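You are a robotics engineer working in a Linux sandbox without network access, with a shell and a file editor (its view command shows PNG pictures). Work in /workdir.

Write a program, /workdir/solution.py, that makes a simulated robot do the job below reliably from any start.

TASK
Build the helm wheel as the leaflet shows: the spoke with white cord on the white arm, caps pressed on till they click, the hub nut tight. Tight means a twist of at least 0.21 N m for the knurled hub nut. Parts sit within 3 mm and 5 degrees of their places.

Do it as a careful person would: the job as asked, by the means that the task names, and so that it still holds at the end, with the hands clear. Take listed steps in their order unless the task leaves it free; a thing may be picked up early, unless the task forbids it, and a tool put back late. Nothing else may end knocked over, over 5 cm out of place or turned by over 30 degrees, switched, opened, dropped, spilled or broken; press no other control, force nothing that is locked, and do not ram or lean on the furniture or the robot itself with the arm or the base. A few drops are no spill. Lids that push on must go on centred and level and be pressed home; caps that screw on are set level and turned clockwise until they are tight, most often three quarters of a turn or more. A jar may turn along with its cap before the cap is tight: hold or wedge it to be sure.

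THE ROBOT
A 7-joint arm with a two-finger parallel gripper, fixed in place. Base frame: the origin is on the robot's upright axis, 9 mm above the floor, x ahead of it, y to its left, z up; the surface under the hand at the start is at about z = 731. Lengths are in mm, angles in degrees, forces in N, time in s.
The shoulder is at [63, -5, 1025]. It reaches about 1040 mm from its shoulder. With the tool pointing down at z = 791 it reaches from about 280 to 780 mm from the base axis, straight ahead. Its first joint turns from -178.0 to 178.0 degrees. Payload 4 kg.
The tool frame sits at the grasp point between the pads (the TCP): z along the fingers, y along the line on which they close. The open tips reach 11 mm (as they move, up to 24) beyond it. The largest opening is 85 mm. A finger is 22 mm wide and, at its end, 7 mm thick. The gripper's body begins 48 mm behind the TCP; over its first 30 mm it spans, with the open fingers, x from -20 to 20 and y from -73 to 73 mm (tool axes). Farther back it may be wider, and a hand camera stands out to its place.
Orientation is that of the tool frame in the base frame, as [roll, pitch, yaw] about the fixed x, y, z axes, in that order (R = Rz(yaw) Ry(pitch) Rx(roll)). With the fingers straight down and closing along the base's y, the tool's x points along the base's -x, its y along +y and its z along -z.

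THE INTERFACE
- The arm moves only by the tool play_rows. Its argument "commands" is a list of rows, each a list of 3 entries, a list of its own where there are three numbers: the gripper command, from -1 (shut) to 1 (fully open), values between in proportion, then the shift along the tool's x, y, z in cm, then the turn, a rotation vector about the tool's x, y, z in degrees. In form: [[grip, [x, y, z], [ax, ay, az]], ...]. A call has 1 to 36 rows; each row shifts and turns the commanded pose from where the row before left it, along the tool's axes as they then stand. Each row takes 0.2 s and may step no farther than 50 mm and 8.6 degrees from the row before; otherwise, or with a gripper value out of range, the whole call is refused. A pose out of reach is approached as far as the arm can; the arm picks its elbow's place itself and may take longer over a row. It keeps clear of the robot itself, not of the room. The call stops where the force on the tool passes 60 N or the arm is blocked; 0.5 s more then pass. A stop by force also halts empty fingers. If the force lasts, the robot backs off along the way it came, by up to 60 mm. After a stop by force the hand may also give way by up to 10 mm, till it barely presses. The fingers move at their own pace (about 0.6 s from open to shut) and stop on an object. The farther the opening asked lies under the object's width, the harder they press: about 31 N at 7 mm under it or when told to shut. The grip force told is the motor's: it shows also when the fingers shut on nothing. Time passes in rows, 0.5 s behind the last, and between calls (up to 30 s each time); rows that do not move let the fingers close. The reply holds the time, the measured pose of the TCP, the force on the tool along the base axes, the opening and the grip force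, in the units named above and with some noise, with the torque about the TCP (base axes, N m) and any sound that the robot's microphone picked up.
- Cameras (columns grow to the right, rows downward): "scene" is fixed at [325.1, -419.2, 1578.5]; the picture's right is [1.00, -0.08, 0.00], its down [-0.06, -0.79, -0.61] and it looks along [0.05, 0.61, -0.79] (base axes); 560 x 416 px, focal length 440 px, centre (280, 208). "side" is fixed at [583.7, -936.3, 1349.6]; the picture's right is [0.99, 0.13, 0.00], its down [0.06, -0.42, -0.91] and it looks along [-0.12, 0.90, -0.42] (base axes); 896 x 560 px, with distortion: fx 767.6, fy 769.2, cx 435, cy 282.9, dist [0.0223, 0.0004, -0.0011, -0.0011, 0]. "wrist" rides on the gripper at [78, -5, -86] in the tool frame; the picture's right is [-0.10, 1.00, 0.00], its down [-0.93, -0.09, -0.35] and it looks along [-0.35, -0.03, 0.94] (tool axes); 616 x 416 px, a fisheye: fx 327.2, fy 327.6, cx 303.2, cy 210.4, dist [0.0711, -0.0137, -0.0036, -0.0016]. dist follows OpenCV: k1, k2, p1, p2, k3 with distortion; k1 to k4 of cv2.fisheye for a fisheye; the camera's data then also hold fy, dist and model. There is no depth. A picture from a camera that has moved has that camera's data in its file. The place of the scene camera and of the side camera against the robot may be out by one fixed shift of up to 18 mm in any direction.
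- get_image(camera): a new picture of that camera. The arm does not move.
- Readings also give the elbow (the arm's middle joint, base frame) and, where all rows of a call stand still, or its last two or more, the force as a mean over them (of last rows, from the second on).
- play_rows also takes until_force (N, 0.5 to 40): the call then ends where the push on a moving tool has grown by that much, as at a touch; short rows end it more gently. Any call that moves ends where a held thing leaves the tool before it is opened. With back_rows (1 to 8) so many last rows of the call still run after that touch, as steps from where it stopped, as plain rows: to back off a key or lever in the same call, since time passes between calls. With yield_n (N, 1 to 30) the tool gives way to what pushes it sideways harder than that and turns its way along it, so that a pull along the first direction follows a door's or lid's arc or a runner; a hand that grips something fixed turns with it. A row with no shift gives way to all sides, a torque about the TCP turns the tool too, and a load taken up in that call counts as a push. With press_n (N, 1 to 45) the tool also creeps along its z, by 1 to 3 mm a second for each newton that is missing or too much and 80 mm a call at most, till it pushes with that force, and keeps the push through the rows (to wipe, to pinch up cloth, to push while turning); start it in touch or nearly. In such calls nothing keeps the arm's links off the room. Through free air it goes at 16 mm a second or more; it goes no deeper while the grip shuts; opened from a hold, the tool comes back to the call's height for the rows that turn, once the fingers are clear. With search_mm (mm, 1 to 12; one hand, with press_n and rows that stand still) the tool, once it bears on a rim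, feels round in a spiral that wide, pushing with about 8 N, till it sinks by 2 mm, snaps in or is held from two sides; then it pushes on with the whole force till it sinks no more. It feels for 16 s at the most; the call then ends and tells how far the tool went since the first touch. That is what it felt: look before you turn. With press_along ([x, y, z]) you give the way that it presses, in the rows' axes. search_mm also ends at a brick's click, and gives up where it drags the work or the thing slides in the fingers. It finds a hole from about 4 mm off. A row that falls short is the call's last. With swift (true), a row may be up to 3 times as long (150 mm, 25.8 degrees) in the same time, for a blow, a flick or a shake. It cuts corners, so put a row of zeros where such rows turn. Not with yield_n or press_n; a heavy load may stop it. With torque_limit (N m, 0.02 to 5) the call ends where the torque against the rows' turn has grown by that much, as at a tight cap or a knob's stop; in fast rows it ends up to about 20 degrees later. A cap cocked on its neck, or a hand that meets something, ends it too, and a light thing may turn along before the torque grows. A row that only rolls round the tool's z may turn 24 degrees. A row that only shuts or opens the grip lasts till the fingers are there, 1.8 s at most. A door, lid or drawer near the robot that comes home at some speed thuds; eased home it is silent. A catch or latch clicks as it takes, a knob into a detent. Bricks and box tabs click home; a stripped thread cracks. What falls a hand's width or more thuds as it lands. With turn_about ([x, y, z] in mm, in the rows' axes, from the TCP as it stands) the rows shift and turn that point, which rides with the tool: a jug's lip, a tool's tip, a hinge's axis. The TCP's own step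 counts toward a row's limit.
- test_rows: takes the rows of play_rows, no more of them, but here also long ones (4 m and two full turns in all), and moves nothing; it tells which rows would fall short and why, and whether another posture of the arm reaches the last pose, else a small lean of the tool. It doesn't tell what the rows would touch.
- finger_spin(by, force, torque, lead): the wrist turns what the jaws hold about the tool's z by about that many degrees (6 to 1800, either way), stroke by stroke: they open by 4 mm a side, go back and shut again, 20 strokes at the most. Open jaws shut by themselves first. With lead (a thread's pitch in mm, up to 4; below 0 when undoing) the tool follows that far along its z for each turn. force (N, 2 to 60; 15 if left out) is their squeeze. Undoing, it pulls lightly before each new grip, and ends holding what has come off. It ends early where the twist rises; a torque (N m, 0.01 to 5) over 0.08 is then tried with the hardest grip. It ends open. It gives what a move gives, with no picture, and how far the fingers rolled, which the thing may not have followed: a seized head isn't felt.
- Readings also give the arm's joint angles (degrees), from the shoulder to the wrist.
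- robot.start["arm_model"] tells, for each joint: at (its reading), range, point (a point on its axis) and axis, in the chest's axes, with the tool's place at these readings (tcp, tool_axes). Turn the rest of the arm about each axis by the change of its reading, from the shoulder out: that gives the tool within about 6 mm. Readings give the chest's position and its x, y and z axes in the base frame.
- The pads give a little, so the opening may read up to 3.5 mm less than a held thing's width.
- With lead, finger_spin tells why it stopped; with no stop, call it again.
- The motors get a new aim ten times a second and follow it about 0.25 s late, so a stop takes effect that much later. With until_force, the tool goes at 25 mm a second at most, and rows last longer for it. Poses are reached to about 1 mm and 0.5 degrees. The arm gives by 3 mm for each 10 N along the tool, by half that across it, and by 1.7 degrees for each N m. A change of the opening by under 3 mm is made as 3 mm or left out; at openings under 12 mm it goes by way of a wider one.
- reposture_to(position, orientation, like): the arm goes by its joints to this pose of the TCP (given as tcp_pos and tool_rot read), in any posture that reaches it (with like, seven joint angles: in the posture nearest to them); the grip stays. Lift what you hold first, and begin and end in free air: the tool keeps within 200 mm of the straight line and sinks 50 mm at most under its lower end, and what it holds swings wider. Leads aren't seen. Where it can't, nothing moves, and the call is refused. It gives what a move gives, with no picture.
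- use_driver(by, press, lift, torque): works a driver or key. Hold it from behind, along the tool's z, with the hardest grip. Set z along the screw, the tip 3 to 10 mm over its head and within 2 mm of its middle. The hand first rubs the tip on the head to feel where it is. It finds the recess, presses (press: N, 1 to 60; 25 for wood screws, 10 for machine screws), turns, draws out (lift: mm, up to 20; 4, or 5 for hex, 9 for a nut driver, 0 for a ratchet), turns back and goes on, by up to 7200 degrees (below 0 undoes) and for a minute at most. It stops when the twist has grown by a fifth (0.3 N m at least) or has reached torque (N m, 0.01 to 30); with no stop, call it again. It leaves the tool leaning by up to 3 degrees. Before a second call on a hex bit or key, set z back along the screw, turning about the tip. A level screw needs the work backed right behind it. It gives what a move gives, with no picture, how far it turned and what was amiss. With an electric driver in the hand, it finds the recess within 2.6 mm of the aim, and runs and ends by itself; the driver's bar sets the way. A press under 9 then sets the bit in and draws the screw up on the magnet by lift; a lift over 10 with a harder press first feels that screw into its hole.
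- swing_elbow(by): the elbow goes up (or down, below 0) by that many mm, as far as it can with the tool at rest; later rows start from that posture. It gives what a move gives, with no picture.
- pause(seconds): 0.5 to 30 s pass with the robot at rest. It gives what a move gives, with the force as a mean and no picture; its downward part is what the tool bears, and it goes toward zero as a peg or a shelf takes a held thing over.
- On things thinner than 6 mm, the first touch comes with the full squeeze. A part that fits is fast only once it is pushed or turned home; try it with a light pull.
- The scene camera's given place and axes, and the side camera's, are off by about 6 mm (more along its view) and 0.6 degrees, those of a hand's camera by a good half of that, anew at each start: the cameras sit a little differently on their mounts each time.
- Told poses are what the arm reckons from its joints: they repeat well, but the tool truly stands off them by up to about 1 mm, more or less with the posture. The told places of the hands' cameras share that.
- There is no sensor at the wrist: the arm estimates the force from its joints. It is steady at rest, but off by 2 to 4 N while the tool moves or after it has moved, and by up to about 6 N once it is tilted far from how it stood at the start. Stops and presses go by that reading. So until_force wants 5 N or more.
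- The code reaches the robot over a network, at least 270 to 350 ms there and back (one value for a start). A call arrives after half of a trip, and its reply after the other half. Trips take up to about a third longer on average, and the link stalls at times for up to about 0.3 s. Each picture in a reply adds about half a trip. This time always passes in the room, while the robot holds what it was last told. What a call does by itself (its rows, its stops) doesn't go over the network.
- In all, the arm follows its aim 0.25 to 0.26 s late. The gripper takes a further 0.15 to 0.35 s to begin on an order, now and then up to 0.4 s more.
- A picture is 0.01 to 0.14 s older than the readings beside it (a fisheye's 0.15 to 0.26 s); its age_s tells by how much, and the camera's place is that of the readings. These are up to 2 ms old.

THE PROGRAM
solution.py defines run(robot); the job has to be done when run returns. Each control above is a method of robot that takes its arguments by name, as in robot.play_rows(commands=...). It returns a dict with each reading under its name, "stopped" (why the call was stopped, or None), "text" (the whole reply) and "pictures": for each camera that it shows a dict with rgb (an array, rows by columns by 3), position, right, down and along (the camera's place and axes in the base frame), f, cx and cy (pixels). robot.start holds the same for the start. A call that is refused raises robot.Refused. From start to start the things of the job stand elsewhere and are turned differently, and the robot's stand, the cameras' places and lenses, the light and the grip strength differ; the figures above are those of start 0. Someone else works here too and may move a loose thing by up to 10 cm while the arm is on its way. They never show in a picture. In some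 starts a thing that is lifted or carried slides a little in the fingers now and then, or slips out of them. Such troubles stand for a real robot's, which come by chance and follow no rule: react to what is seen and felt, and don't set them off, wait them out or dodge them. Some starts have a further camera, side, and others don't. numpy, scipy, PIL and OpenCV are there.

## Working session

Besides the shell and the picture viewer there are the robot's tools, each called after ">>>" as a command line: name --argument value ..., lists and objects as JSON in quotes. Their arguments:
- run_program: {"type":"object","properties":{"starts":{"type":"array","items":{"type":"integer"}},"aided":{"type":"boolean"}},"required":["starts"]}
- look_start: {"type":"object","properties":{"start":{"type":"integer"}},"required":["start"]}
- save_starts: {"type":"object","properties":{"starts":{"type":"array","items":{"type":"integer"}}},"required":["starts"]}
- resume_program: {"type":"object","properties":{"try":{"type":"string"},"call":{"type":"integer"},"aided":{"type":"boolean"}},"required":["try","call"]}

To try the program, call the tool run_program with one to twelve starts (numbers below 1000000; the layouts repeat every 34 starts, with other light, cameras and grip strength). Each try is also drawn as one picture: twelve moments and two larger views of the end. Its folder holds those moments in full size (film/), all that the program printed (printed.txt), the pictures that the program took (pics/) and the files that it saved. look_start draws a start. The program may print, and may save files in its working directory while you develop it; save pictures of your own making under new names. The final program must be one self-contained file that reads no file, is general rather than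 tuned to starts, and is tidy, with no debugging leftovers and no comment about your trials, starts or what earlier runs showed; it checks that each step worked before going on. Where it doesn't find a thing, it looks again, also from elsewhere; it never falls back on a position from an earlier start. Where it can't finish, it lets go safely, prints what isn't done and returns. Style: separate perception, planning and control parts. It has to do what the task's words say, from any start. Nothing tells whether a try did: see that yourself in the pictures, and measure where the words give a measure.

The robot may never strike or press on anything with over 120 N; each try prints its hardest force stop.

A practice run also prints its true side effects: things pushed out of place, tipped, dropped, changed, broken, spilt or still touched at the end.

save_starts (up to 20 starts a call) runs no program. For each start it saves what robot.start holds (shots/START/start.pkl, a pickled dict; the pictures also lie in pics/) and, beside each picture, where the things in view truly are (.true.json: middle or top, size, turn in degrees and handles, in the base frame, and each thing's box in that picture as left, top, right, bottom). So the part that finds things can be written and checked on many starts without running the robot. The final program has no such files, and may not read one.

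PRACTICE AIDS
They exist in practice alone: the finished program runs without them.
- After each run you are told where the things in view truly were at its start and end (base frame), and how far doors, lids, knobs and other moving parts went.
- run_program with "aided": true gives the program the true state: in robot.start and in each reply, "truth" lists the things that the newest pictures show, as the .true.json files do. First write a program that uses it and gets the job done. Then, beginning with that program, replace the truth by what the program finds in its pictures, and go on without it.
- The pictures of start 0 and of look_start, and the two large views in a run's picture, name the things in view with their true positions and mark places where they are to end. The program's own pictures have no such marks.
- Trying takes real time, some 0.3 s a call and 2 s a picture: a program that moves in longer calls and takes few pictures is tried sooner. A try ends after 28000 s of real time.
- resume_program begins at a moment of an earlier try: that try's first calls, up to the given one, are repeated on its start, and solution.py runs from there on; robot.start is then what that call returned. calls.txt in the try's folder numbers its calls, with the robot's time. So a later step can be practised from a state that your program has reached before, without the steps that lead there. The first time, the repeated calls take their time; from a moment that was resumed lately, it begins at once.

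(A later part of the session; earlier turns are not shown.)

```bash
cd /workdir && cat src/d_control.py dev/shim.py dev/x_drop.py
```

```text
# ======================================================================================
# Control
# ======================================================================================

class Setback(Exception):
    """A step went wrong in a way that another attempt may mend."""


class Arm:
    """Moves the tool to poses in the base frame and takes pictures with the hand camera."""

    def __init__(self, robot):
        self.robot, self.reading = robot, robot.start
        self.aim, self.opening = self.tool, self.gap    # as commanded
        self.mount, self.clicks = None, 0

    @property
    def tool(self):
        out = pose(*self.reading["tcp_pos"])
        out[:3, :3] = Rotation.from_euler("xyz", self.reading["tool_rot"], degrees=True).as_matrix()
        return out

    @property
    def gap(self):
        return self.reading["finger_gap"]

    @property
    def joints(self):
        return self.reading["joint angles"]

    def call(self, name, **arguments):
        try:
            self.reading = getattr(self.robot, name)(**arguments)
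        except self.robot.Refused as refusal:
            self.aim = self.tool
            raise Setback(f"{name} was refused: {refusal}") from None
        self.clicks += any(sound in self.reading["text"] for sound in ("snap", "click"))
        return self.reading

    def play(self, poses, **options):
        """Goes through the poses, one a row; returns why it was stopped, or None."""
        grip = float(np.clip(self.opening / 42.5 - 1, -1, 1))
        for first in range(0, len(poses), 36):
            rows = []
            for goal in poses[first:first + 36]:
                step = untwist(inverse(self.aim) @ goal).round(1)
                self.aim = self.aim @ twist(step)
                rows.append([grip, (step[:3] / 10).tolist(), step[3:].tolist()])
            stopped = self.call("play_rows", commands=rows, **options)["stopped"]
            if stopped:
                self.aim = self.tool
                return stopped
        return None

    def line(self, goal, step, start=None):
        start = self.aim if start is None else start
        whole = untwist(inverse(start) @ goal)
        count = int(max(np.linalg.norm(whole[:3]) / step, np.linalg.norm(whole[3:]) / 6)) + 1
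        return list(start @ twist(np.outer(np.arange(1, count + 1) / count, whole)))

    def follow(self, poses):
        """A move through free air."""
        stopped = self.play(poses)
        miss = untwist(inverse(self.aim) @ self.tool)
        if stopped or np.linalg.norm(miss[:3]) > 8 or np.linalg.norm(miss[3:]) > 3:
            self.take_stock()
            raise Setback(stopped or "the arm fell short")

    def move(self, goal, step=15.0):
        self.follow(self.line(goal, step))

    def feel_along(self, poses, force):
        """Goes gently through the poses; tells whether it touched something on the way."""
        starts = [self.aim] + poses
        stopped = self.play(poses, until_force=force)
        if stopped and "measured" not in stopped:
            here = self.tool[:3, 3]
            way = [place for start, goal in zip(starts, poses) for place in self.line(goal, 0.3, start)]
            self.aim = min(way, key=lambda place: np.linalg.norm(place[:3, 3] - here))
        return bool(stopped)

    def feel_to(self, goal, force=8.0, step=5.0):
        return self.feel_along(self.line(goal, step), force)

    def feel_for_hole(self):
        """Feels round in a spiral till the held part sinks, then eases off; returns where it got to."""
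        push, give = 10.0, 0.47
        self.play([self.aim] * 3, press_n=push, search_mm=4, press_along=(-self.aim[2, :3]).tolist())
        found = self.tool
        self.aim = raised(found, -push * give)
        self.move(found)
        return found

    def spin(self, angle, torque):
        """Screws on what lies between the fingers; tells whether the twist rose to this torque."""
        stopped = self.call("finger_spin", by=angle, force=15, torque=torque, lead=THREAD_PITCH)["stopped"]
        self.take_stock()
        self.opening = self.gap
        return bool(stopped) and "torque asked for" in stopped

    def raise_elbow(self):
        if abs(self.joints[2]) > 35:
            self.call("swing_elbow", by=300)

    def reposture(self, goal, azimuth):
        """Goes by the joints to a pose in free air, elbow up and wrist unwound."""
        orientation = Rotation.from_matrix(goal[:3, :3]).as_euler("xyz", degrees=True)
        self.call("reposture_to", position=goal[:3, 3].tolist(), orientation=orientation.tolist(),
                  like=[azimuth, 25, 0, 75, 0, 80, 0])
        self.take_stock()

    def grip(self, opening):
        self.opening = opening
        self.play([self.aim])

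    def rest(self):
        self.call("pause", seconds=0.5)

    def take_stock(self):
        self.rest()
        self.aim = self.tool

    def look(self):
        """A picture at rest in free air, which also keeps the reckoned aim from drifting."""
        self.rest()
        drift = untwist(inverse(self.aim) @ self.tool)
        play = np.array([0.9, 0.9, 0.9, 0.35, 0.35, 0.35])
        self.aim = self.aim @ twist(drift - 0.8 * drift * (abs(drift) < play))
        picture = self.robot.get_image(camera="wrist")["pictures"]["wrist"]
        if self.mount is None:
            self.mount = Mount(inverse(self.tool) @ told_pose(picture))
        return View(picture, self.mount, self.gap)


# ---- development shim ----
import time as _time, pickle as _pickle, traceback as _tb, builtins as _bi
np.set_printoptions(precision=2, suppress=True, linewidth=200)
_out = open('out.txt', 'w'); _rec = []; _N = dict(call=0, pic=0); _t0 = _time.time()
def _log(*a): _out.write(' '.join(map(str, a)) + '\n'); _out.flush()
_np = []
def print(*a):
    _log("PRINT", *a); _np.append(a)
    if len(_np) < 14 or not a[0].startswith("setback"): _bi.print(*[str(x).replace("stopped in row ","").replace("setback: ","")[:36] for x in a])
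def print_debug(*a): _log('   DBG', *a)
class _Spy:
    def __init__(s, r): s._r = r; s.start = r.start; s.Refused = r.Refused
    def __getattr__(s, name):
        def f(**k):
            r = getattr(s._r, name)(**k); _N['call'] += 1
            if name == 'get_image':
                _N['pic'] += 1; _log('#%d' % _N['call'], 'PIC', _N['pic'])
                if r.get('truth'): _rec.append(dict(tag='truth', pic=_N['pic'], truth=r['truth']))
                return r
            o = {a: b for a, b in k.items() if a not in ('commands', 'seconds')}
            if 'commands' in k: c = k['commands']; o['n'] = len(c); o['g'] = round((c[0][0] + 1) * 42.5); o['d'] = np.round(10 * np.sum([x[1] for x in c], 0), 1).tolist()
            t = ' ; '.join(l for l in r['text'].split('\n') if not l.startswith(('chest', 'joints allow', 'elbow')))
            for a, b in (('time_s: ', 't'), ('tcp_pos: ', ''), ('tool_rot: ', ''), ('ft_force: ', 'F'), ('moment: ', 'M'), ('finger_gap: ', 'gap'), ('grasp_force: ', 'gf'), ('joint angles: ', 'q'), (', ', ' '), (' ; ', ' ')): t = t.replace(a, b)
            _log('#%d' % _N['call'], name, ' '.join('%s=%s' % x for x in o.items()).replace(', ', ' '), '|', t, '| STOP ' + str(r['stopped']) if r.get('stopped') else '')
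            return r
        return f
_vi = View.__init__
def _view_init(s, *a, **k): _vi(s, *a, **k); s.n = _N['pic']; _rec.append(dict(tag='view', pic=s.n, gap=s.gap))
View.__init__ = _view_init
_fs = fit_shape
def fit_shape(shape, guess, views, leeway, search=None, screens=()):
    t = _time.time(); f = _fs(shape, guess, views, leeway, search, screens)
    if _inside: _lastq.append(f.quality); return f
    return _note(f, t, shape, guess, views, leeway, search, screens)
_inside = []; _st = settle
def settle(kind, guess, views, search=4.0, screens=()):
    t = _time.time(); _inside.append(1); f = _st(kind, guess, views, search, screens); _inside.pop()
    return _note(f, t, SHAPES[kind], guess, views, None, search, screens) if len(views) == 1 else f
_fh = fit_held
def fit_held(kind, guess, view):
    t = _time.time(); _inside.append(1); f = _fh(kind, guess, view); _inside.pop()
    return _note(f, t, SHAPES[kind], guess, [view], None, None, ())
_hs = height_in_slot; _lastq = []
def height_in_slot(slot, views, bench):
    _inside.append(1); _lastq.clear(); h = _hs(slot, views, bench); _inside.pop()
    _log('   height', slot.name, 'pics', views[0].n, len(views), 'q %.2f' % max(_lastq), h if h is None else round(h, 1)); return h
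_tf = Traces.find
def _find(s, hints):
    t = _time.time(); _inside.append(1); _lastq.clear(); p = _tf(s, hints); _inside.pop()
    _log('   traces', s.kind, 'pics', s.views[0].n, _desc(p), p and untwist(p.place), 'maxq %.2f' % max(_lastq), '%.0fs' % (_time.time() - t))
    if p: _note(Fit(p.place, p.score, 0), t, SHAPES[s.kind], p.place, s.views, None, None, ())
    return p
Traces.find = _find
def _note(f, t, shape, guess, views, leeway, search, screens):
    nm = lambda x: next((k for k, v in SHAPES.items() if v is x), 'wheel')
    if len(views) == 1: _log('   fit', nm(shape), 'pic', views[0].n, 'q %.2f n %d' % (f.quality, f.count), untwist(inverse(guess) @ f.place), '%.1fs' % (_time.time() - t))
    if views: _rec.append(dict(tag='fit', shape=nm(shape), guess=guess, place=f.place, q=f.quality, pics=[v.n for v in views], gaps=[v.gap for v in views], told=views[0].mount.told, true=views[0].mount.true, leeway=leeway, search=search, screens=[(nm(a), b) for a, b in screens], filled=[s.filled for s in _B[0].bench.slots]))
    return f
def _desc(x):
    if isinstance(x, Slot): return x.name
    if isinstance(x, Grasp): return 'grasp(%s -> %s cost=%.0f open=%.0f polar=%s)' % (_desc(x.part), _desc(x.slot), x.cost, x.opening, _B[0].reach.polar(x.tool).round())
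    if isinstance(x, Part): return '%s%s@%.0f,%.0f/%.0f s%.2f' % (x.kind, '*' * x.king + ('!%.0f' % np.degrees(np.arccos(x.place[2, 2].clip(-1, 1))) if x.place[2, 2] < .999 else ''), *x.place[:2, 3], yaw_of(x.place), x.score)
    if isinstance(x, np.ndarray) and x.shape == (4, 4): return str(untwist(x))
    return str(x)[:60] if isinstance(x, (int, float, str, bool, np.ndarray, np.generic)) or x is None else type(x).__name__
def _wrap(name):
    g = getattr(Builder, name)
    def f(s, *a, **k):
        if name not in ('advance', 'fetch'): _log('==', name, *map(_desc, a), '(%.0fs)' % (_time.time() - _t0))
        try: r = g(s, *a, **k)
        except Setback as e: _log('== SETBACK in', name, e); raise
        if name in ('survey', 'look_around'): _log('   loose', len(s.bench.loose), *map(_desc, s.bench.loose))
        if name in ('lower_into', 'fetch'): _log('   ->', name, r)
        if name == 'inspect': _log('   -> inspect', [x.name for x in r])
        if name == 'calibrate_on': _log('   mount', untwist(inverse(s.arm.mount.told) @ s.arm.mount.true), 'frame', _desc(s.bench.frame))
        if name in ('survey', 'look_around', 'advance', 'back_off', 'inspect'):
            _rec.append(dict(tag='bench', call=_N['call'], pic=_N['pic'], frame=s.bench.frame, leaflet=s.bench.leaflet, tint=s.bench.tint, loose=[dict(vars(p)) for p in s.bench.loose], filled=[x.filled for x in s.bench.slots], told=s.arm.mount.told, true=s.arm.mount.true))
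            _pickle.dump(_rec, open('rec.pkl', 'wb'))
        return r
    setattr(Builder, name, f)
for _n in list(vars(Builder)):
    if callable(vars(Builder)[_n]) and not _n.startswith('_') and _n not in ('travel', 'overview', 'overview_of', 'fit_wheel', 'close_views', 'take_inventory', 'check_load', 'shows_seated'): _wrap(_n)
_B = []; _bi0 = Builder.__init__
def _binit(s, r): _B.append(s); _bi0(s, r)
Builder.__init__ = _binit
_run = run
def run(robot):
    try: _run(_Spy(robot))
    except Exception: _log(_tb.format_exc()); _bi.print(_tb.format_exc()[-600:])
    _pickle.dump(_rec, open('rec.pkl', 'wb')); _log('END %.0fs' % (_time.time() - _t0), _N)


# ---- practice only: let parts fall near the end of their way ----
_rng = None; _plan = {}; _seen = {}
_seat0 = Builder.seat
def _seat(self, slot, seat):
    global _rng
    arm, bench, kind = self.arm, self.bench, slot.kind
    if _rng is None:
        _rng = np.random.default_rng(int(abs(bench.frame[0, 3]) * 1000) % 100000)
        _plan.update(spoke=[_rng.integers(1, 7)], rim=[_rng.integers(1, 7)], cap=[_rng.integers(1, 7)], plate=[1], nut=[1])
    _seen[kind] = _seen.get(kind, 0) + 1
    if _seen[kind] not in _plan[kind]:
        return _seat0(self, slot, seat)
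    goal = raised(bench.frame @ seat @ inverse(self.load.place), slot.rise + 10)
    tools = bench.route(arm.aim, arm.joints[6], goal, arm.gap, self.load)
    left = _rng.uniform(*dict(spoke=(3, 50), rim=(3, 35), cap=(2, 14), plate=(10, 150), nut=(10, 140))[kind])
    fine = [p for a, b in zip([arm.aim] + tools, tools) for p in arm.line(b, 2, a)]
    stop = [t for t in fine if apart(t[:3, 3], goal[:3, 3]) > left][-1]
    if kind == 'cap' and _rng.random() < .5:
        stop = pose(*left * direction(np.array(_rng.uniform(0, 360)))) @ goal
    arm.follow([t for t in tools if apart(t[:3, 3], goal[:3, 3]) > left + 15])
    arm.move(stop)
    print_debug('DROP', kind, 'left %.0f' % left, 'r %.0f' % apart(stop[:3, 3], bench.frame[:3, 3]))
    arm.grip(arm.gap + 14); arm.move(raised(arm.aim, 25)); arm.grip(0)
    raise Setback('test drop ' + kind)
Builder.seat = _seat
```

```bash
cd /workdir && cat src/e_task.py
```

```text
# ======================================================================================
# The job
# ======================================================================================

NOMINAL_TABLE = 735.0
SURVEY_HEIGHT = 320.0
KINDS = ("plate", "rim", "spoke", "nut", "cap")     # the larger ones first
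TIGHT, FIRM = 0.26, 0.42    # N m: the twist that counts as tight, and the one tried after it
HIGHEST_SEATED = {"cap": 3.5, "nut": 12.8, "spoke": 4.0, "rim": 4.0, "plate": 4.0}


class Builder:
    def __init__(self, robot):
        self.robot, self.arm, self.reach = robot, Arm(robot), Reach(robot.start)
        self.bench = Bench(self.reach)
        self.load = None        # the part in the fingers, with its pose in the tool's axes
        self.doubts = []        # points round which things have to be looked at again
        self.wheel_lost = False

    # ---- getting about ---------------------------------------------------------------

    def travel(self, goal, opening=None):
        arm = self.arm
        if opening is not None and not self.load:
            arm.opening = opening
        tools = self.bench.route(arm.aim, arm.joints[6], goal, max(arm.gap, arm.opening), self.load)
        if tools is None:
            raise Setback("no free way leads there")
        arm.follow(tools)
        arm.raise_elbow()
        self.check_load()

    def overview(self, radius, azimuth, table):
        """A picture from high over the table."""
        pitch = np.interp(radius, [400, 640], [15, 22])
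        self.travel(pointing_down(self.reach.at(radius, azimuth, table + SURVEY_HEIGHT), azimuth, pitch), 85)
        return self.arm.look()

    def overview_of(self, point, table):
        radius = np.clip(self.reach.radius(point) - 50, 350, 640)
        return self.overview(radius, self.reach.azimuth(point), table)

    def close_views(self, point):
        views = []
        for tool in self.bench.viewpoints(point):
            self.travel(tool, 85)
            views.append(self.arm.look())
        return views if len(views) > 1 else views + [self.overview_of(point, self.bench.table)]

    # ---- finding things --------------------------------------------------------------

    def find_frame(self):
        start = self.robot.start
        hints = [spot_frame([View(picture)], start["tcp_pos"], 700, NOMINAL_TABLE)[:2]
                 for picture in start["pictures"].values()]
        spots = [place[:3, 3] for place, _ in sorted(hints, key=lambda hint: -hint[1])]
        spots += [self.reach.at(radius, azimuth, 0) for radius in (420, 640)
                  for azimuth in (0, 30, -30, 60, -60, 90, -90)]
        self.arm.move(raised(self.arm.aim, max(NOMINAL_TABLE + SURVEY_HEIGHT - self.arm.aim[2, 3], 0)))
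        for spot in spots:
            for _ in range(2):
                view = self.overview_of(spot, NOMINAL_TABLE)
                guess, score, _ = spot_frame([view], spot, 350, NOMINAL_TABLE)
                fit = fit_shape(SHAPES["frame"], guess, [view], (15, 15, 30, 0, 0, 4), (6, 6, 25, 0, 0, 0))
                if fit.quality > 0.55 and fit.count > 400:
                    return fit.place
                if score < 0.4:
                    break
                spot = guess[:3, 3]
        raise Setback("the wheel frame was not found")

    def calibrate_on(self, frame):
        """Looks at the frame from all round, which tells its pose and the camera's true mount."""
        azimuth, views, sightings = self.reach.azimuth(frame[:3, 3]), [], []
        for ahead, aside, height, turn, pitch, roll in (
                (0, 0, 170, 0, 0, 0), (0, -40, 110, 90, 0, 0), (20, 0, 110, 150, 0, 0),
                (30, 0, 120, 0, 22, 0), (-40, 30, 130, 0, 0, 20), (-40, -30, 130, 0, 0, -20),
                (0, 30, 110, -100, 0, 0)):
            position = apply(pose(*frame[:3, 3], azimuth), (ahead, aside, height))
            tool = pointing_down(position, azimuth + turn, pitch, roll)
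            if not self.reach.allows(tool):
                continue
            self.travel(tool)
            view, leeway = self.arm.look(), (9, 9, 9, 2, 2, 3)
            fit = fit_shape(SHAPES["frame"], frame, [view], leeway, (9, 9, 6, 0, 0, 0))
            fit = fit_shape(SHAPES["frame"], fit.place, [view], leeway)
            if fit.quality < 0.55:
                raise Setback("the wheel frame has moved")
            views.append(view)
            sightings.append(inverse(view.camera) @ fit.place)
            frame = calibrate(self.arm.mount, views, sightings, frame)
        white, _, self.bench.tint = spot_frame(views, frame[:3, 3], 150, frame[2, 3])
        self.bench.frame = frame @ pose(yaw=60 * round((yaw_of(white) - yaw_of(frame)) / 60))

    def survey(self):
        """Looks over the whole table for the leaflet and the parts; returns the points that need a closer look."""
        bench, middle = self.bench, self.bench.frame[:3, 3]
        azimuth = self.reach.azimuth(middle)
        self.overview_of(middle, bench.table)
        stations = [(400, turn) for turn in range(-70, 71, 28)] + [(640, turn) for turn in range(66, -67, -22)]
        views = [self.overview(radius, azimuth + turn, bench.table) for radius, turn in stations]
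        if bench.leaflet is None:
            bench.leaflet = spot_leaflet(views, middle, bench.tint)
        if bench.leaflet is None:
            raise Setback("the leaflet was not found")
        chart = TableMap(views, middle, 800, bench.table + 11, bench.leaflet)
        if bench.top is None:
            bench.top = TableTop(chart, bench.tint)
        bench.loose = []
        self.take_inventory(views, chart, close=False)
        missing = [kind for kind in KINDS if bench.missing(kind)]
        return ([part.place[:3, 3] for part in bench.loose if part.score < 0.72]
                + [patch for kind in missing for patch in stray_patches(kind, chart, bench)[:3]]
                + [middle] * bool(missing))

    def search(self):
        """Takes stock afresh: of the whole table, then from nearby of the parts that come next."""
        bench = self.bench
        points = self.survey()
        points += [part.place[:3, 3] for slot in bench.open_slots()[:1] for part in bench.loose
                   if part.kind == slot.kind]
        for point in points:
            if all(apart(point, other) > 70 for other in self.doubts):
                self.doubts.append(point)

    def look_around(self, point):
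        """Looks afresh at what lies round a point."""
        bench, views = self.bench, self.close_views(point)
        if apart(point, bench.frame[:3, 3]) < 230:
            self.find_wheel(views)
        elif wheel_has_moved(views, bench):
            self.find_wheel(self.close_views(bench.frame[:3, 3]))
        bench.loose = [part for part in bench.loose if apart(part.place[:3, 3], point) > 130]
        self.take_inventory(views, TableMap(views, point, 250, bench.table + 11, bench.leaflet), close=True)
        for kind in KINDS:
            if bench.missing(kind):
                self.find_fallen(kind, views, point)

    def take_inventory(self, views, chart, close):
        """Finds the missing parts that lie on the table."""
        for kind in KINDS:
            if self.bench.missing(kind):
                self.bench.loose += spot_parts(kind, views, chart, self.bench, close)[:self.bench.missing(kind)]

    def find_fallen(self, kind, views, point):
        """Finds a part that has fallen on its pins or on top of something."""
        bench = self.bench
        slots = [slot for slot in bench.open_slots() if slot.kind == kind
                 and apart(bench.seated(slot).place[:3, 3], point) < 160]
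        for slot in slots:
            height = height_in_slot(slot, views, bench)
            if height is not None and -7 < height - HIGHEST_SEATED[kind] < 3 * (kind in DOMED):
                slot.filled = True
                return
        part = Traces(kind, views, point, bench).find(
            [raised(bench.seated(slot).place, share * slot.rise) for slot in slots for share in (0.4, 0.9)
             if kind not in DOMED and apart(bench.seated(slot).place[:3, 3], point) < 70])
        if part:
            bench.loose.append(part)

    def fit_wheel(self, views, screens=()):
        """The wheel as these views show it; the pose that is kept follows it as it creeps."""
        bench = self.bench
        fit = fit_shape(bench.wheel_shape(), bench.frame, views, (1.5, 1.5, 0.5, 0.07, 0.07, 0.7),
                        (2.5, 2.5, 0, 0, 0, 1.2), screens)
        self.wheel_lost = fit.quality < 0.5
        if self.wheel_lost:
            raise Setback("the wheel has moved")
        x, y, _, _, _, yaw = untwist(inverse(bench.frame) @ fit.place) * min(fit.count / 2000, 1)
        bench.frame = bench.frame @ pose(x, y, 0, yaw)
        return fit.place

    def find_wheel(self, views):
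        """Finds the wheel again after it may have been moved."""
        bench, shape = self.bench, self.bench.wheel_shape()

        def fit_from(guess):
            return fit_shape(shape, guess, views, (9, 9, 0, 0, 0, 4), (12, 12, 0, 0, 0, 5))

        fit = fit_from(bench.frame)
        if fit.quality < 0.55:
            x, y, _ = spot_frame(views, bench.frame[:3, 3], 300, bench.table)[0][:3, 3]
            fits = [fit_from(pose(x, y, bench.table, yaw_of(bench.frame) + turn)) for turn in range(-60, 61, 8)]
            fit = max(fits, key=lambda f: f.quality - abs(wrap(yaw_of(f.place) - yaw_of(bench.frame))) / 3000)
        if fit.quality > 0.5:
            bench.frame, self.wheel_lost = fit.place, False

    def height_of(self, slot):
        """Takes a picture and tells how far over its seat a slot's part is, or None."""
        view = self.arm.look()
        self.fit_wheel([view])
        return height_in_slot(slot, [view], self.bench)

    # ---- handling --------------------------------------------------------------------

    def check_load(self):
        if self.load and self.arm.gap < 12:
            kind, self.load = self.load.kind, None
            raise Setback(f"the {kind} slipped out")

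    def pick(self, grasp):
        arm, bench, part = self.arm, self.bench, grasp.part
        self.travel(grasp.tool @ pose(z=-45), grasp.opening)
        fit = settle(part.kind, part.place, [arm.look()], screens=bench.screens())
        if fit.quality < 0.5:
            raise Setback(f"the {part.kind} does not lie as it did")
        tool, part.place = fit.place @ inverse(part.place) @ grasp.tool, fit.place
        arm.move(tool @ pose(z=-28))
        bench.shunned.append(tool)
        if arm.feel_to(tool) and (inverse(tool) @ arm.tool)[2, 3] < -2:
            raise Setback("the fingers met something")
        arm.grip(0)
        if abs(arm.gap - grasp.width) > 3:
            self.let_go()
            raise Setback(f"the fingers missed the {part.kind}")
        bench.shunned.pop()
        bench.loose.remove(part)
        x, _, z = (inverse(arm.tool) @ tool)[:3, 3]
        self.load = replace(part, place=pose(x, 0, z) @ grasp.held)
        arm.move(raised(arm.aim, 30))

    def let_go(self):
        """Opens the fingers, the lower one staying where it is, and draws them back."""
        arm, slope = self.arm, self.arm.aim[2, 1]
        arm.opening, self.load = min(arm.gap + 7, 85), None
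        arm.play([arm.aim, arm.aim @ pose(y=3.5 * np.sign(slope) * (abs(slope) > 0.5))])
        arm.grip(arm.opening)
        arm.move(arm.aim @ pose(z=-15), step=4)
        arm.move(raised(arm.aim @ pose(z=-10), 25))

    def set_down(self):
        arm, bench, load = self.arm, self.bench, self.load
        tool = bench.resting_pose(load, arm.aim, arm.gap, bench.open_slots())
        if tool is None:
            raise Setback("there is no room on the table")
        self.travel(raised(tool, 30))
        arm.feel_to(raised(tool, -1), step=3)
        self.doubts.append((tool @ load.place)[:3, 3])
        self.let_go()

    def seat(self, slot, seat):
        """Puts the held part on its pins."""
        arm, bench, clicks = self.arm, self.bench, self.arm.clicks
        self.travel(raised(bench.frame @ seat @ inverse(self.load.place), slot.rise + 10))
        if not any(self.lower_into(slot, seat, feel_round) for feel_round in (False, True, True)):
            raise Setback(f"the {slot.name} does not go on")
        slot.filled, slot.efforts = True, 0
        slot.fastened = slot.kind == "cap" and arm.clicks > clicks
        if slot.kind == "nut":
            self.load = None
            arm.spin(600, TIGHT)
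        self.let_go()
        if slot.kind != "nut" and not self.shows_seated(slot, self.height_of(slot)):
            slot.filled = False
            raise Setback(f"the {slot.name} is not seen in its place")

    @staticmethod
    def shows_seated(slot, height):
        return height is not None and height < HIGHEST_SEATED[slot.kind] + 3 * (slot.kind in DOMED)

    def lower_into(self, slot, seat, feel_round):
        """Lines the held part up by a picture and lowers it; if it doesn't go on, lifts it again."""
        arm, load, view = self.arm, self.load, self.arm.look()
        self.check_load()
        held = fit_held(load.kind, view.tool @ load.place, view).place
        load.place = inverse(view.tool) @ held
        frame = self.fit_wheel([view], [(SHAPES[load.kind], held)])
        goal = raised(frame, self.bench.table - frame[2, 3]) @ seat @ inverse(load.place)
        first, *way = way_in(slot, goal, frame @ seat)
        arm.move(first)
        arm.feel_along(way, force=10)
        self.check_load()
        height = (arm.tool - goal)[2, 3]
        if feel_round and height > HIGHEST_SEATED[slot.kind]:
            height = (arm.feel_for_hole() - goal)[2, 3]
            self.check_load()
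        if height > HIGHEST_SEATED[slot.kind]:
            arm.move(raised(arm.aim, (goal - arm.aim)[2, 3] + slot.rise + 10))
        return height <= HIGHEST_SEATED[slot.kind]

    def press_cap(self, slot):
        """Presses a cap home with the shut finger tips, more briskly each time."""
        arm, clicks = self.arm, self.arm.clicks
        tool = self.bench.poke_pose(apply(self.bench.seated(slot).place, SHAPES["cap"].top * UP), 0)
        self.travel(raised(tool, 25), 0)
        arm.grip(0)
        arm.move(raised(tool, 6))
        arm.feel_to(raised(tool, -32), force=40, step=min(1.5 + 1.75 * slot.efforts, 5))
        arm.move(raised(tool, 30))
        slot.efforts += 1
        slot.fastened = arm.clicks > clicks
        if not slot.fastened:
            arm.grip(40)
            slot.filled = self.shows_seated(slot, self.height_of(slot))
        if not slot.filled:
            raise Setback(f"the {slot.name} has come off")

    def tighten_nut(self, slot):
        """Takes the nut by its knurl and screws it on; once it is tight, gives it a firmer twist."""
        arm, bench, width = self.arm, self.bench, GRIP_WIDTH["nut"]
        grip = inverse(bench.frame) @ bench.poke_pose(bench.seated(slot).place[:3, 3], width)
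        self.travel(raised(bench.frame @ grip, 50), width + 12)
        height = self.height_of(slot)
        tool = raised(bench.frame @ grip, 5 if height is None else max(height, 1))
        arm.move(raised(tool, 30))
        arm.feel_to(tool)
        arm.grip(0)
        slot.efforts += 1
        if abs(arm.gap - width) > 2:
            slot.filled = False
            self.let_go()
            raise Setback("the nut is not on the stud")
        if arm.spin(1800, TIGHT) and (height is None or height < 4):
            arm.spin(300, FIRM)
            slot.fastened = True
        self.let_go()

    def shift_wheel(self, shift):
        """Slides the wheel over the table by its stud."""
        arm, bench = self.arm, self.bench
        tool = bench.poke_pose(apply(bench.frame, (30 if bench.empty("plate") else 42) * UP), STUD_WIDTH)
        self.travel(raised(tool, 45), 30)
        self.fit_wheel([arm.look()])
        if arm.feel_to(tool) and (arm.tool - tool)[2, 3] > 3:
            raise Setback("the fingers met something")
        arm.grip(0)
        blocked = arm.feel_to(pose(*shift) @ tool, force=25, step=3)
        bench.frame = pose(*(arm.tool - tool)[:2, 3]) @ bench.frame
        self.let_go()
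        if blocked:
            raise Setback("the wheel does not slide")
        self.doubts.append(bench.frame[:3, 3])

    def back_off(self):
        """After a setback: notes where it happened and gets the hand into free air, in a good posture."""
        arm = self.arm
        arm.rest()
        if self.load and arm.gap < 12:
            self.load = None
        if arm.tool[2, 3] < NOMINAL_TABLE + 140:
            self.doubts = [point for point in self.doubts if apart(point, arm.tool[:3, 3]) > 50]
            self.doubts.append(apply(arm.tool, 25 * UP))
            arm.move(raised(arm.aim @ pose(z=-10), 20))
        _, azimuth, height = self.reach.polar(arm.tool)[:3]
        if arm.joints[5] < 0 or abs(arm.joints[4]) > 120 or abs(arm.joints[2]) > 70:
            safe = pointing_down(self.reach.at(450, azimuth, NOMINAL_TABLE + SURVEY_HEIGHT + 30), azimuth)
            arm.play(arm.line(raised(arm.aim, safe[2, 3] - height), 15))
            arm.reposture(safe, azimuth)

    # ---- the steps -------------------------------------------------------------------

    def advance(self):
        """Does the next thing that the wheel needs; tells whether it could."""
        bench = self.bench
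        unfastened = [slot for slot in bench.slots if slot.to_fasten]
        if bench.frame is None:
            self.calibrate_on(self.find_frame())
        elif bench.top is None:
            self.doubts = self.survey()
        elif self.wheel_lost:
            self.find_wheel(self.close_views(bench.frame[:3, 3]))
            self.wheel_lost = False
        elif self.load:
            self.set_down()
        elif self.doubts:
            self.look_around(self.doubts.pop(0))
        elif unfastened:
            (self.press_cap if unfastened[0].kind == "cap" else self.tighten_nut)(unfastened[0])
        else:
            return self.fetch(bench.open_slots())
        return True

    def fetch(self, slots):
        """Brings a part to one of these slots, or clears the way for that; tells whether it could."""
        bench, shift = self.bench, self.bench.frame_shift()
        if shift is None:
            grasp = bench.next_grasp(slots)
            shift = None if grasp else bench.freeing_shift(slots[0])
        else:
            grasp = bench.easiest_of(bench.swept_by(shift))
        if grasp:
            self.pick(grasp)
            if grasp.slot:
                self.seat(grasp.slot, grasp.seat)
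        elif shift is not None:
            self.shift_wheel(shift)
        return bool(grasp) or shift is not None

    def inspect(self):
        """Looks the wheel over; returns the slots that do not show their part home."""
        bench = self.bench
        views = self.close_views(bench.frame[:3, 3])
        self.find_wheel(views)
        heights = {slot: height_in_slot(slot, views, bench) for slot in bench.slots}
        return [slot for slot, height in heights.items() if height is None or height > 3]

    def build(self):
        """Works through the leaflet till all is done or nothing has helped for a long while."""
        bench, steps, setbacks, searches, best = self.bench, 0, 0, 0, 0
        while (bench.open_slots() or any(slot.to_fasten for slot in bench.slots)) and steps < 70 and searches < 4:
            try:
                if (setbacks > 4 and bench.top and not self.load) or not self.advance():
                    setbacks, searches = 0, searches + 1
                    self.search()
            except Setback as setback:
                print(f"setback: {setback}")
                setbacks += 1
                with suppress(Setback):
                    self.back_off()
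            filled, steps = sum(slot.filled for slot in bench.slots), steps + 1
            if filled > best:
                best, steps, setbacks, searches = filled, 0, 0, 0

    def finish(self):
        """Empties the hand, checks the wheel, draws the hand back and says what is left undone."""
        arm, bench = self.arm, self.bench
        undone = [slot for slot in bench.slots if not slot.done]
        with suppress(Setback):
            if self.load:
                self.set_down()
        with suppress(Setback):
            if self.load:
                arm.feel_to(raised(arm.aim, bench.table - arm.aim[2, 3]))
                self.let_go()
            if bench.top:
                undone += [slot for slot in self.inspect() if slot.done]
        with suppress(Setback):
            arm.move(raised(arm.aim, max(NOMINAL_TABLE + 200 - arm.aim[2, 3], 0)))
        print("not done: " + ", ".join(slot.name for slot in undone) if undone else "the wheel is built")


def run(robot):
    builder = Builder(robot)
    builder.build()
    builder.finish()
```

```bash
cd /workdir && cat src/b3_close.py; cat dev/lg.sh dev/ctx.sh; ls runs | tail -30
```

```text
def likeness(kind, red, yellow):
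    """From 0 to 1, how much a tint, taken against the table's, is that of a part's material."""
    excess = red - 0.04 if kind in WOODEN else yellow - 0.4 * np.maximum(red, 0) - 0.03
    return np.clip(excess / 0.14, 0, 1)


def sure_likeness(kind, red, yellow):
    """The same, but telling wood and brass from each other as well as from the table."""
    brass = np.clip((yellow - 1.4 * red) / 0.06, 0, 1)
    return likeness(kind, red, yellow) * (1 - brass if kind in WOODEN else brass)


def spoke_marks(place, views):
    """How dark a spoke's two holes are, and how much paler than its wood its handle is."""
    def mean_colour(view, xs, ys, z):
        points = apply(place, [[(x, y, z) for x in xs for y in ys]])
        return view.colours(view.project(points)).mean((0, 1)) if view.shows(points).all() else None

    holes, cords = [], []
    for view in views:
        for x in (0, INNER_PIN_CIRCLE - PIN_CIRCLE):
            hole = mean_colour(view, (x - 1.5, x + 1.5), (-1.5, 1.5), WOOD_THICK - 1)
            block = mean_colour(view, (x - 7, x + 7), (-5, 0, 5), WOOD_THICK)
            if hole is not None and block is not None:
                holes.append(np.log((block[0] + 8) / (hole[0] + 8)))
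        handle = mean_colour(view, np.linspace(CORD[0] + 4, CORD[1] - 4, 9), (-2, 0, 2), 15)
        neck = mean_colour(view, np.linspace(-55, -35, 9), (-2, 0, 2), 15)
        if handle is not None and neck is not None:
            cords.append(np.log((handle[1:].sum() + 16) / (neck[1:].sum() + 16)))
    return float(np.mean(holes or [0])), float(np.median(cords or [0]))


def spoke_at(fit, views):
    """The spoke that a fit found; one that shows no holes lies on its side."""
    holes, cord = spoke_marks(fit.place, views)
    place = fit.place if holes > 0.2 else fit.place @ tipped_over("spoke", 90, 0)
    return Part("spoke", place, fit.quality, king=cord > 0.4)


def settle(kind, guess, views, search=4.0, screens=()):
    """Fits a part that keeps its height and tilt."""
    part = Part(kind, guess)
    footing = pose(*part.body.mean(0)[:2], part.hull[:, 2].min())
    rest = inverse(footing) @ guess
    turn = 3.0 if kind in WOODEN else 15.0 * within(part.tilt, 20, 160)
    fit = fit_shape(Shape().joined(SHAPES[kind], rest), footing, views, (5, 5, 0, 0, 0, turn),
                    (search, search, 0, 0, 0, turn * (kind in WOODEN)), screens)
    return replace(fit, place=fit.place @ rest)


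def tipped_over(kind, roll, pitch):
    """A part's pose after tipping over on the spot."""
    turned = twist([0, 0, 0, roll, pitch, 0]) @ pose(z=-SHAPES[kind].top / 2)
    return raised(turned, -apply(turned, SHAPES[kind].points)[:, 2].min())


def other_rests(kind):
    """The poses of a cap or the nut on its side, on its shoulder and on its dome."""
    leaning = [pose(z=-sag, yaw=yaw) @ tipped_over(kind, 0, tilt)
               for tilt, sag in ((90, 0), (127, 1.6)) for yaw in range(0, 360, 30)]
    return leaning + [tipped_over(kind, 0, 180)]


def credit(kind, fit, views):
    """A fit's quality; less if it has a cap or the nut tipped over though no view shows the dark bore."""
    part, bore = Part(kind, fit.place), apply(fit.place, [1.2 * direction(np.arange(0, 360, 45.0))])

    def shows_bore(view):
        hole, metal = (np.median(view.colours(view.project(points))[..., 0]) + 8
                       for points in (bore, part.body[None, :200]))
        return angle_between(view.eye - bore[0, 0], -fit.place[:3, 2]) < 82 and hole < 0.55 * metal

    return fit.quality - 0.13 * (kind in DOMED and part.tipped and not any(map(shows_bore, views)))


def identify(kind, spot, views, screens, close):
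    """The part at a spot of a map; close views also tell whether a round one has tipped."""
    fit = settle(kind, spot, views, 5, screens)
    if kind == "spoke":
        turned = settle(kind, spot @ pose(-18, yaw=180), views, 7, screens)
        return spoke_at(max(fit, turned, key=lambda f: f.quality + spoke_marks(f.place, views)[0]), views)
    if kind in DOMED and close and fit.quality > 0.3:
        other = max((settle(kind, fit.place @ rest, views, 3, screens) for rest in other_rests(kind)),
                    key=lambda f: credit(kind, f, views))
        fit = other if credit(kind, other, views) > fit.quality + 0.03 else fit
    return Part(kind, fit.place, fit.quality)


def spot_parts(kind, views, chart, bench, close):
    """The parts of one kind that lie on the table and are not yet known; the surest first."""
    wooden, free, screens, sureness = kind in WOODEN, bench.free_cells(chart, 7), bench.screens(), {}
    stencils = ((yaw, part_stencil(kind, yaw)) for yaw in (range(0, 360, 4) if wooden else [0]))
    score, turn = best_response(likeness(kind, *chart.against(bench.tint)) * free, stencils)
    score *= free
    while score.max() > 0.5:
        best = np.unravel_index(score.argmax(), score.shape)
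        spot = pose(*chart.points[best][:2], bench.table, turn[best])
        part = identify(kind, spot, nearest_views(views, spot, 4 if close else 3), screens, close)
        if part.score * score[best] > 0.48 and part.score > (0.7 if wooden else 0.58):
            sureness[part] = part.score * score[best]
            score *= ~chart.under([part], 7)
        cv2.circle(score, (int(best[1]), int(best[0])), 10 if wooden else 4, 0.0, -1)
    return sorted(sureness, key=sureness.get, reverse=True)


def stray_patches(kind, chart, bench):
    """The middles of the unexplained patches of a map that have a part's tint, the largest first."""
    patches, count = ndimage.label((likeness(kind, *chart.against(bench.tint)) > 0.6) & bench.free_cells(chart, 14))
    cells = sorted((chart.points[patches == k + 1] for k in range(count)), key=len, reverse=True)
    return [patch.mean(0) for patch in cells if len(patch) * CELL ** 2 > 80]


class Traces:
    """Where, over the table, the views show a part's material that no known thing explains.

    This finds a part that has fallen on something, at whatever height and tilt it lies.
    """

    VOXEL, SIZE = 3.0, (130, 130, 29)

    def __init__(self, kind, views, point, bench):
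        self.kind, self.views, self.screens = kind, views, bench.screens()
        self.corner = np.r_[point[:2] - self.VOXEL * self.SIZE[0] / 2, bench.table]
        self.points = self.corner + self.VOXEL * np.moveaxis(np.indices(self.SIZE), 0, -1)
        *signs, seen = sum(self.unexplained(view, point, bench) for view in views)
        self.material, self.edges = signs / np.maximum(seen, 2)
        self.ground = np.full(self.SIZE[:2], bench.table)
        solid = np.concatenate([thing.body for thing in bench.wheel() + bench.loose])
        np.maximum.at(self.ground, self.voxel(solid)[:2], solid[:, 2])

    def unexplained(self, view, point, bench):
        """For each voxel: whether a view's tint speaks for the part or against it, its edges, and if it shows."""
        chart = TableMap([view], point, 330, bench.table, bench.leaflet)

        def behind(points):
            rays = points - view.eye
            return chart.cell(view.eye + rays * (bench.table - view.eye[2]) / rays[..., 2:])

        def shadow(points):
            mask = np.zeros(chart.seen.shape, bool)
            mask[behind(points)] = True
            return ndimage.binary_dilation(mask, np.ones((3, 3))) & chart.seen

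        frame, *parts = bench.wheel() + bench.loose
        alike, unlike = shadow(frame.body[BODIES["frame"][:, 2] > PIN_TOP]), np.zeros(chart.seen.shape, bool)
        for part in parts:
            mask, same = shadow(part.body), (part.kind in WOODEN) == (self.kind in WOODEN)
            alike[mask], unlike[mask] = same, not same
        tint, bare_frame = chart.against(bench.tint), shadow(frame.body) & ~alike & ~unlike
        sure = sure_likeness(self.kind, *tint)
        unlike |= bare_frame & (sure[bare_frame].sum() < 0.3 * bare_frame.sum())
        votes = np.select([unlike, alike | bare_frame], [sure, 0], likeness(self.kind, *tint) + sure - 1)
        levels = np.log(view.colours(view.project(chart.points)) + 15)
        change = np.linalg.norm(np.concatenate(np.gradient(levels, axis=(0, 1)), -1), axis=-1)
        edges = np.clip(change / 0.15 - 0.3, 0, 1)
        edges[shadow(apply(bench.frame, outline(*self.screens[0], view)[0]))] *= 0.4
        seen, cells = chart.seen & (bench.top.inset(chart.points) > 0), behind(self.points)
        return np.array([(layer * seen)[cells] for layer in (votes, edges, 1)])

    def voxel(self, points):
        index = np.rint((points - self.corner) / self.VOXEL).astype(int).clip(0, np.array(self.SIZE) - 1)
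        return index[..., 0], index[..., 1], index[..., 2]

    def rate(self, places):
        """How far each pose must rise to clear the known things; then its material and its worth."""
        edges = SHAPES[self.kind].edges
        edges = edges[edges[:, 2, 2] > 0.9, 0][::2]
        body, edges = (points @ places[:, :3, :3].swapaxes(1, 2) + places[:, None, :3, 3]
                       for points in (BODIES[self.kind][:120], edges))
        rise = np.sort(self.ground[self.voxel(body)[:2]] - body[..., 2], axis=1)[:, -4].clip(0)
        body, edges = (points + rise[:, None, None] * UP for points in (body, edges))
        material = self.material[self.voxel(body)].mean(1)
        sharpness = 0 if self.kind in DOMED else self.edges[self.voxel(edges)].mean(1)
        height = body[..., 2].mean(1) + body[..., 2].max(1) - 2 * self.corner[2]
        return rise, material, material + sharpness - height / 180

    def seeds(self, chance, count):
        """Poses at random that pass through the unexplained material, most of them fairly level."""
        weight = self.material.clip(0.01).ravel() ** 4
        spots = chance.choice(self.points.reshape(-1, 3), count, p=weight / weight.sum())
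        tilts = chance.normal(0, (12, 12, 0), (count, 3))
        tilts[:, 0] += chance.choice([0, 0, 0, 0, 90, -90], count) * (self.kind == "rim")
        return (twist(np.c_[spots, np.outer(chance.uniform(-180, 180, count), UP)]) @ twist(np.c_[0 * spots, tilts])
                @ twist(np.c_[-chance.choice(BODIES[self.kind], count), 0 * tilts]))

    def guesses(self):
        """The few poses that suit the traces best, found by a random climb."""
        chance, body = np.random.default_rng(0), BODIES[self.kind]
        places = self.seeds(chance, 20000)
        places, worths = places[np.argsort(-self.rate(places)[2])[:300]], np.full(300, -9.0)
        for spread in np.geomspace(4, 0.5, 300):
            tried = places @ twist(chance.normal(0, spread, (len(places), 6)))
            rise, _, worth = self.rate(tried)
            tried[:, 2, 3] += rise
            better = worth > worths
            places[better], worths[better] = tried[better], worth[better]
        marks, kept = body[:30] if self.kind in WOODEN else body.mean(0), []
        for place in places[np.argsort(-worths)[:np.sum(worths > worths.max() - 0.3)]]:
            if all(abs(apply(place, marks) - apply(other, marks)).max() > 12 for other in kept):
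                kept.append(place)
        return kept[:4]

    def fits_near(self, guess):
        """Fits at any height and tilt, from starts round a guess."""
        shape, turn = SHAPES[self.kind], 6 * (self.kind in WOODEN)
        starts, searches = [guess], [(9, 6, 9, 14, 8, turn), (4, 3, 4, 8, 4, turn / 2)]
        if self.kind in WOODEN:
            ends = [pose(), pose(-18, yaw=180)] if self.kind == "spoke" else [pose()]
            starts = [guess @ end @ twist([0, 0, WOOD_THICK / 2, roll, 0, 0]) @ pose(z=-WOOD_THICK / 2)
                      for end in ends for roll in (-28, 0, 28)]
        elif self.kind in DOMED:
            footing = pose(*Part(self.kind, guess).body.mean(0) - shape.top / 2 * UP)
            starts, searches = [footing @ rest for rest in [pose()] + other_rests(self.kind)], [(5, 5, 5, 0, 0, 0)]
        for place in starts:
            for search in searches:
                fit = fit_shape(shape, place, self.views, (5, 5, 5, 10, 10, turn), search, self.screens)
                place = fit.place
            yield fit

    def find(self, hints):
        """The part that left the traces, or None; `hints` are further poses near which it may lie."""
        fits = [fit for guess in self.guesses() + hints for fit in self.fits_near(guess)]
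        rise, material, _ = self.rate(np.array([fit.place for fit in fits]))
        quality = np.array([credit(self.kind, fit, self.views) for fit in fits])
        worth = (quality + material / 3) * (quality > 0.68) * (rise < 4)
        worth *= material > (0.55 if self.kind == "cap" else 0.08)
        if not worth.any():
            return None
        fit = fits[worth.argmax()]
        if self.kind in WOODEN and fit.place[2, 2] < -0.7:
            fit.place = fit.place @ twist([0, 0, WOOD_THICK, 180 * (self.kind == "spoke"), 180 * (self.kind == "rim"), 0])
        return spoke_at(fit, self.views) if self.kind == "spoke" else Part(self.kind, fit.place, fit.quality)


def height_in_slot(slot, views, bench):
    """How far over its seat the views show a part on this slot's pins, or None if they show none."""
    shape, seat, screens = SHAPES[slot.kind], bench.seated(slot).place, bench.screens(but=slot)
    tilt, turn = 2 * (slot.kind not in DOMED), 0.7 * (slot.kind in WOODEN)
    fits = [fit_shape(shape, raised(seat, height), views, (0.5, 0.5, 4, tilt, tilt, turn), (0, 0, 4, 0, 0, 0), screens)
            for height in ((0, 6, 12) if slot.kind == "nut" else [0])]
    fit = max(fits, key=lambda fit: fit.quality)
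    part = Part(slot.kind, fit.place)
    if fit.quality < {"cap": 0.4, "spoke": 0.55}.get(slot.kind, 0.65) or part.tilt > 4:
        return None
    if slot.kind == "cap" and share_of_material(part, views, bench.tint) < 0.6:
        return None
    return fit.place[2, 3] - seat[2, 3]


def share_of_material(part, views, table_tint):
    """How much of a part's place shows its material."""
    points = part.body[:200]
    tint = np.concatenate([tints(view.colours(view.project(points[None])))[0, view.shows(points)] for view in views])
    return sure_likeness(part.kind, *(tint - table_tint).T).sum() / max(len(tint), 1)


def wheel_has_moved(views, bench):
    """Whether the views take in the wheel's place and do not show it there."""
    fit = fit_shape(bench.wheel_shape(), bench.frame, views, (2, 2, 1, 0, 0, 1))
    return fit.count > 150 and fit.quality < 0.5


def calibrate(mount, views, sightings, frame):
    """Sets the camera's true mount from the frame's poses in the camera; returns the frame's pose."""
    def misfit(guess):
        back, camera = inverse(frame @ pose(*guess[6:])), mount.told @ twist(guess[:6])
        errors = [untwist(back @ view.tool @ camera @ sighting) / [0.3, 0.3, 0.3, 0.1, 0.1, 0.1]
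                  for view, sighting in zip(views, sightings)]
        return np.concatenate(errors + [guess[:6] / [3, 3, 4, 0.3, 0.3, 0.3]])

    found = least_squares(misfit, np.zeros(10), loss="soft_l1", f_scale=2).x
    mount.true = mount.told @ twist(found[:6])
    return frame @ pose(*found[6:])


def fit_held(kind, guess, view):
    """Fits a part between the fingers: as it was taken or, if that shows, slid and turned on the pads."""
    wooden = kind in WOODEN
    lengthwise = np.array([1, 0, 0, 0, 0, -np.degrees(1 / PIN_CIRCLE) * (kind == "rim")])

    def best(pitches, leeway, search):
        fits = [fit_shape(SHAPES[kind], guess @ twist(slide * lengthwise) @ twist([0, 0, 0, 0, pitch, 0]),
                          [view], leeway, search) for slide in (0, -4, 4, -8, 8) for pitch in pitches]
        return max(fits, key=lambda fit: fit.quality - 0.003 * abs(untwist(inverse(guess) @ fit.place)).sum())

    kept = best([0], (2, 0.5, 0.2, 0, 0.2, 0.8 * wooden), (2, 0, 0, 0, 0, 0))
    needed = kept.quality + (0.06 if wooden else 0.12)
    if needed > 0.97 or kind in DOMED:
        return kept
    slid = best([0, -6, 6], (2, 0.5, 3, 0, 4, 0.8 * wooden), (2, 0, 4, 0, 3, 0))
    return slid if slid.quality > needed else kept
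#!/bin/bash
# lg.sh RUN 'from-regex' nlines [width]
sed -n "/$2/,\$p" $(ls -d /workdir/runs/*$1 | tail -1)/out.txt | grep -v -e ' pause ' -e swing_elbow | sed -E 's/ q\[[^]]*\]//; s/mean force: \[[^]]*\] //; s/play_rows/pr/; s/\| STOP.*/STOP/; s/; the commanded pose is now the measured one//; s/the force on the tool changed by as much as/force/' | head -$3 | cut -c1-${4:-260}
#!/bin/bash
# ctx.sh RUN regex before after [width] [max matches]
grep -v -e ' pause ' -e swing_elbow $(ls -d /workdir/runs/*$1 | tail -1)/out.txt | grep -m${6:-1} -B$3 -A$4 -E "$2" | sed -E 's/ q\[[^]]*\]//; s/mean force: \[[^]]*\] //; s/ M\[[^]]*\]//; s/play_rows/pr/; s/until_force/uf/; s/\| STOP.*/STOP/; s/; the commanded pose.*//' | cut -c1-${5:-190}
010_start0
010_start1
010_start14
010_start21
010_start22
010_start3
010_start4
010_start9
011_start21
012_start14
013_start10
013_start11
013_start15
013_start16
013_start17
013_start19
013_start2
013_start5
013_start6
013_start7
014_start18
014_start20
014_start23
014_start24
014_start25
014_start26
014_start27
014_start28
014_start29
014_start30
```

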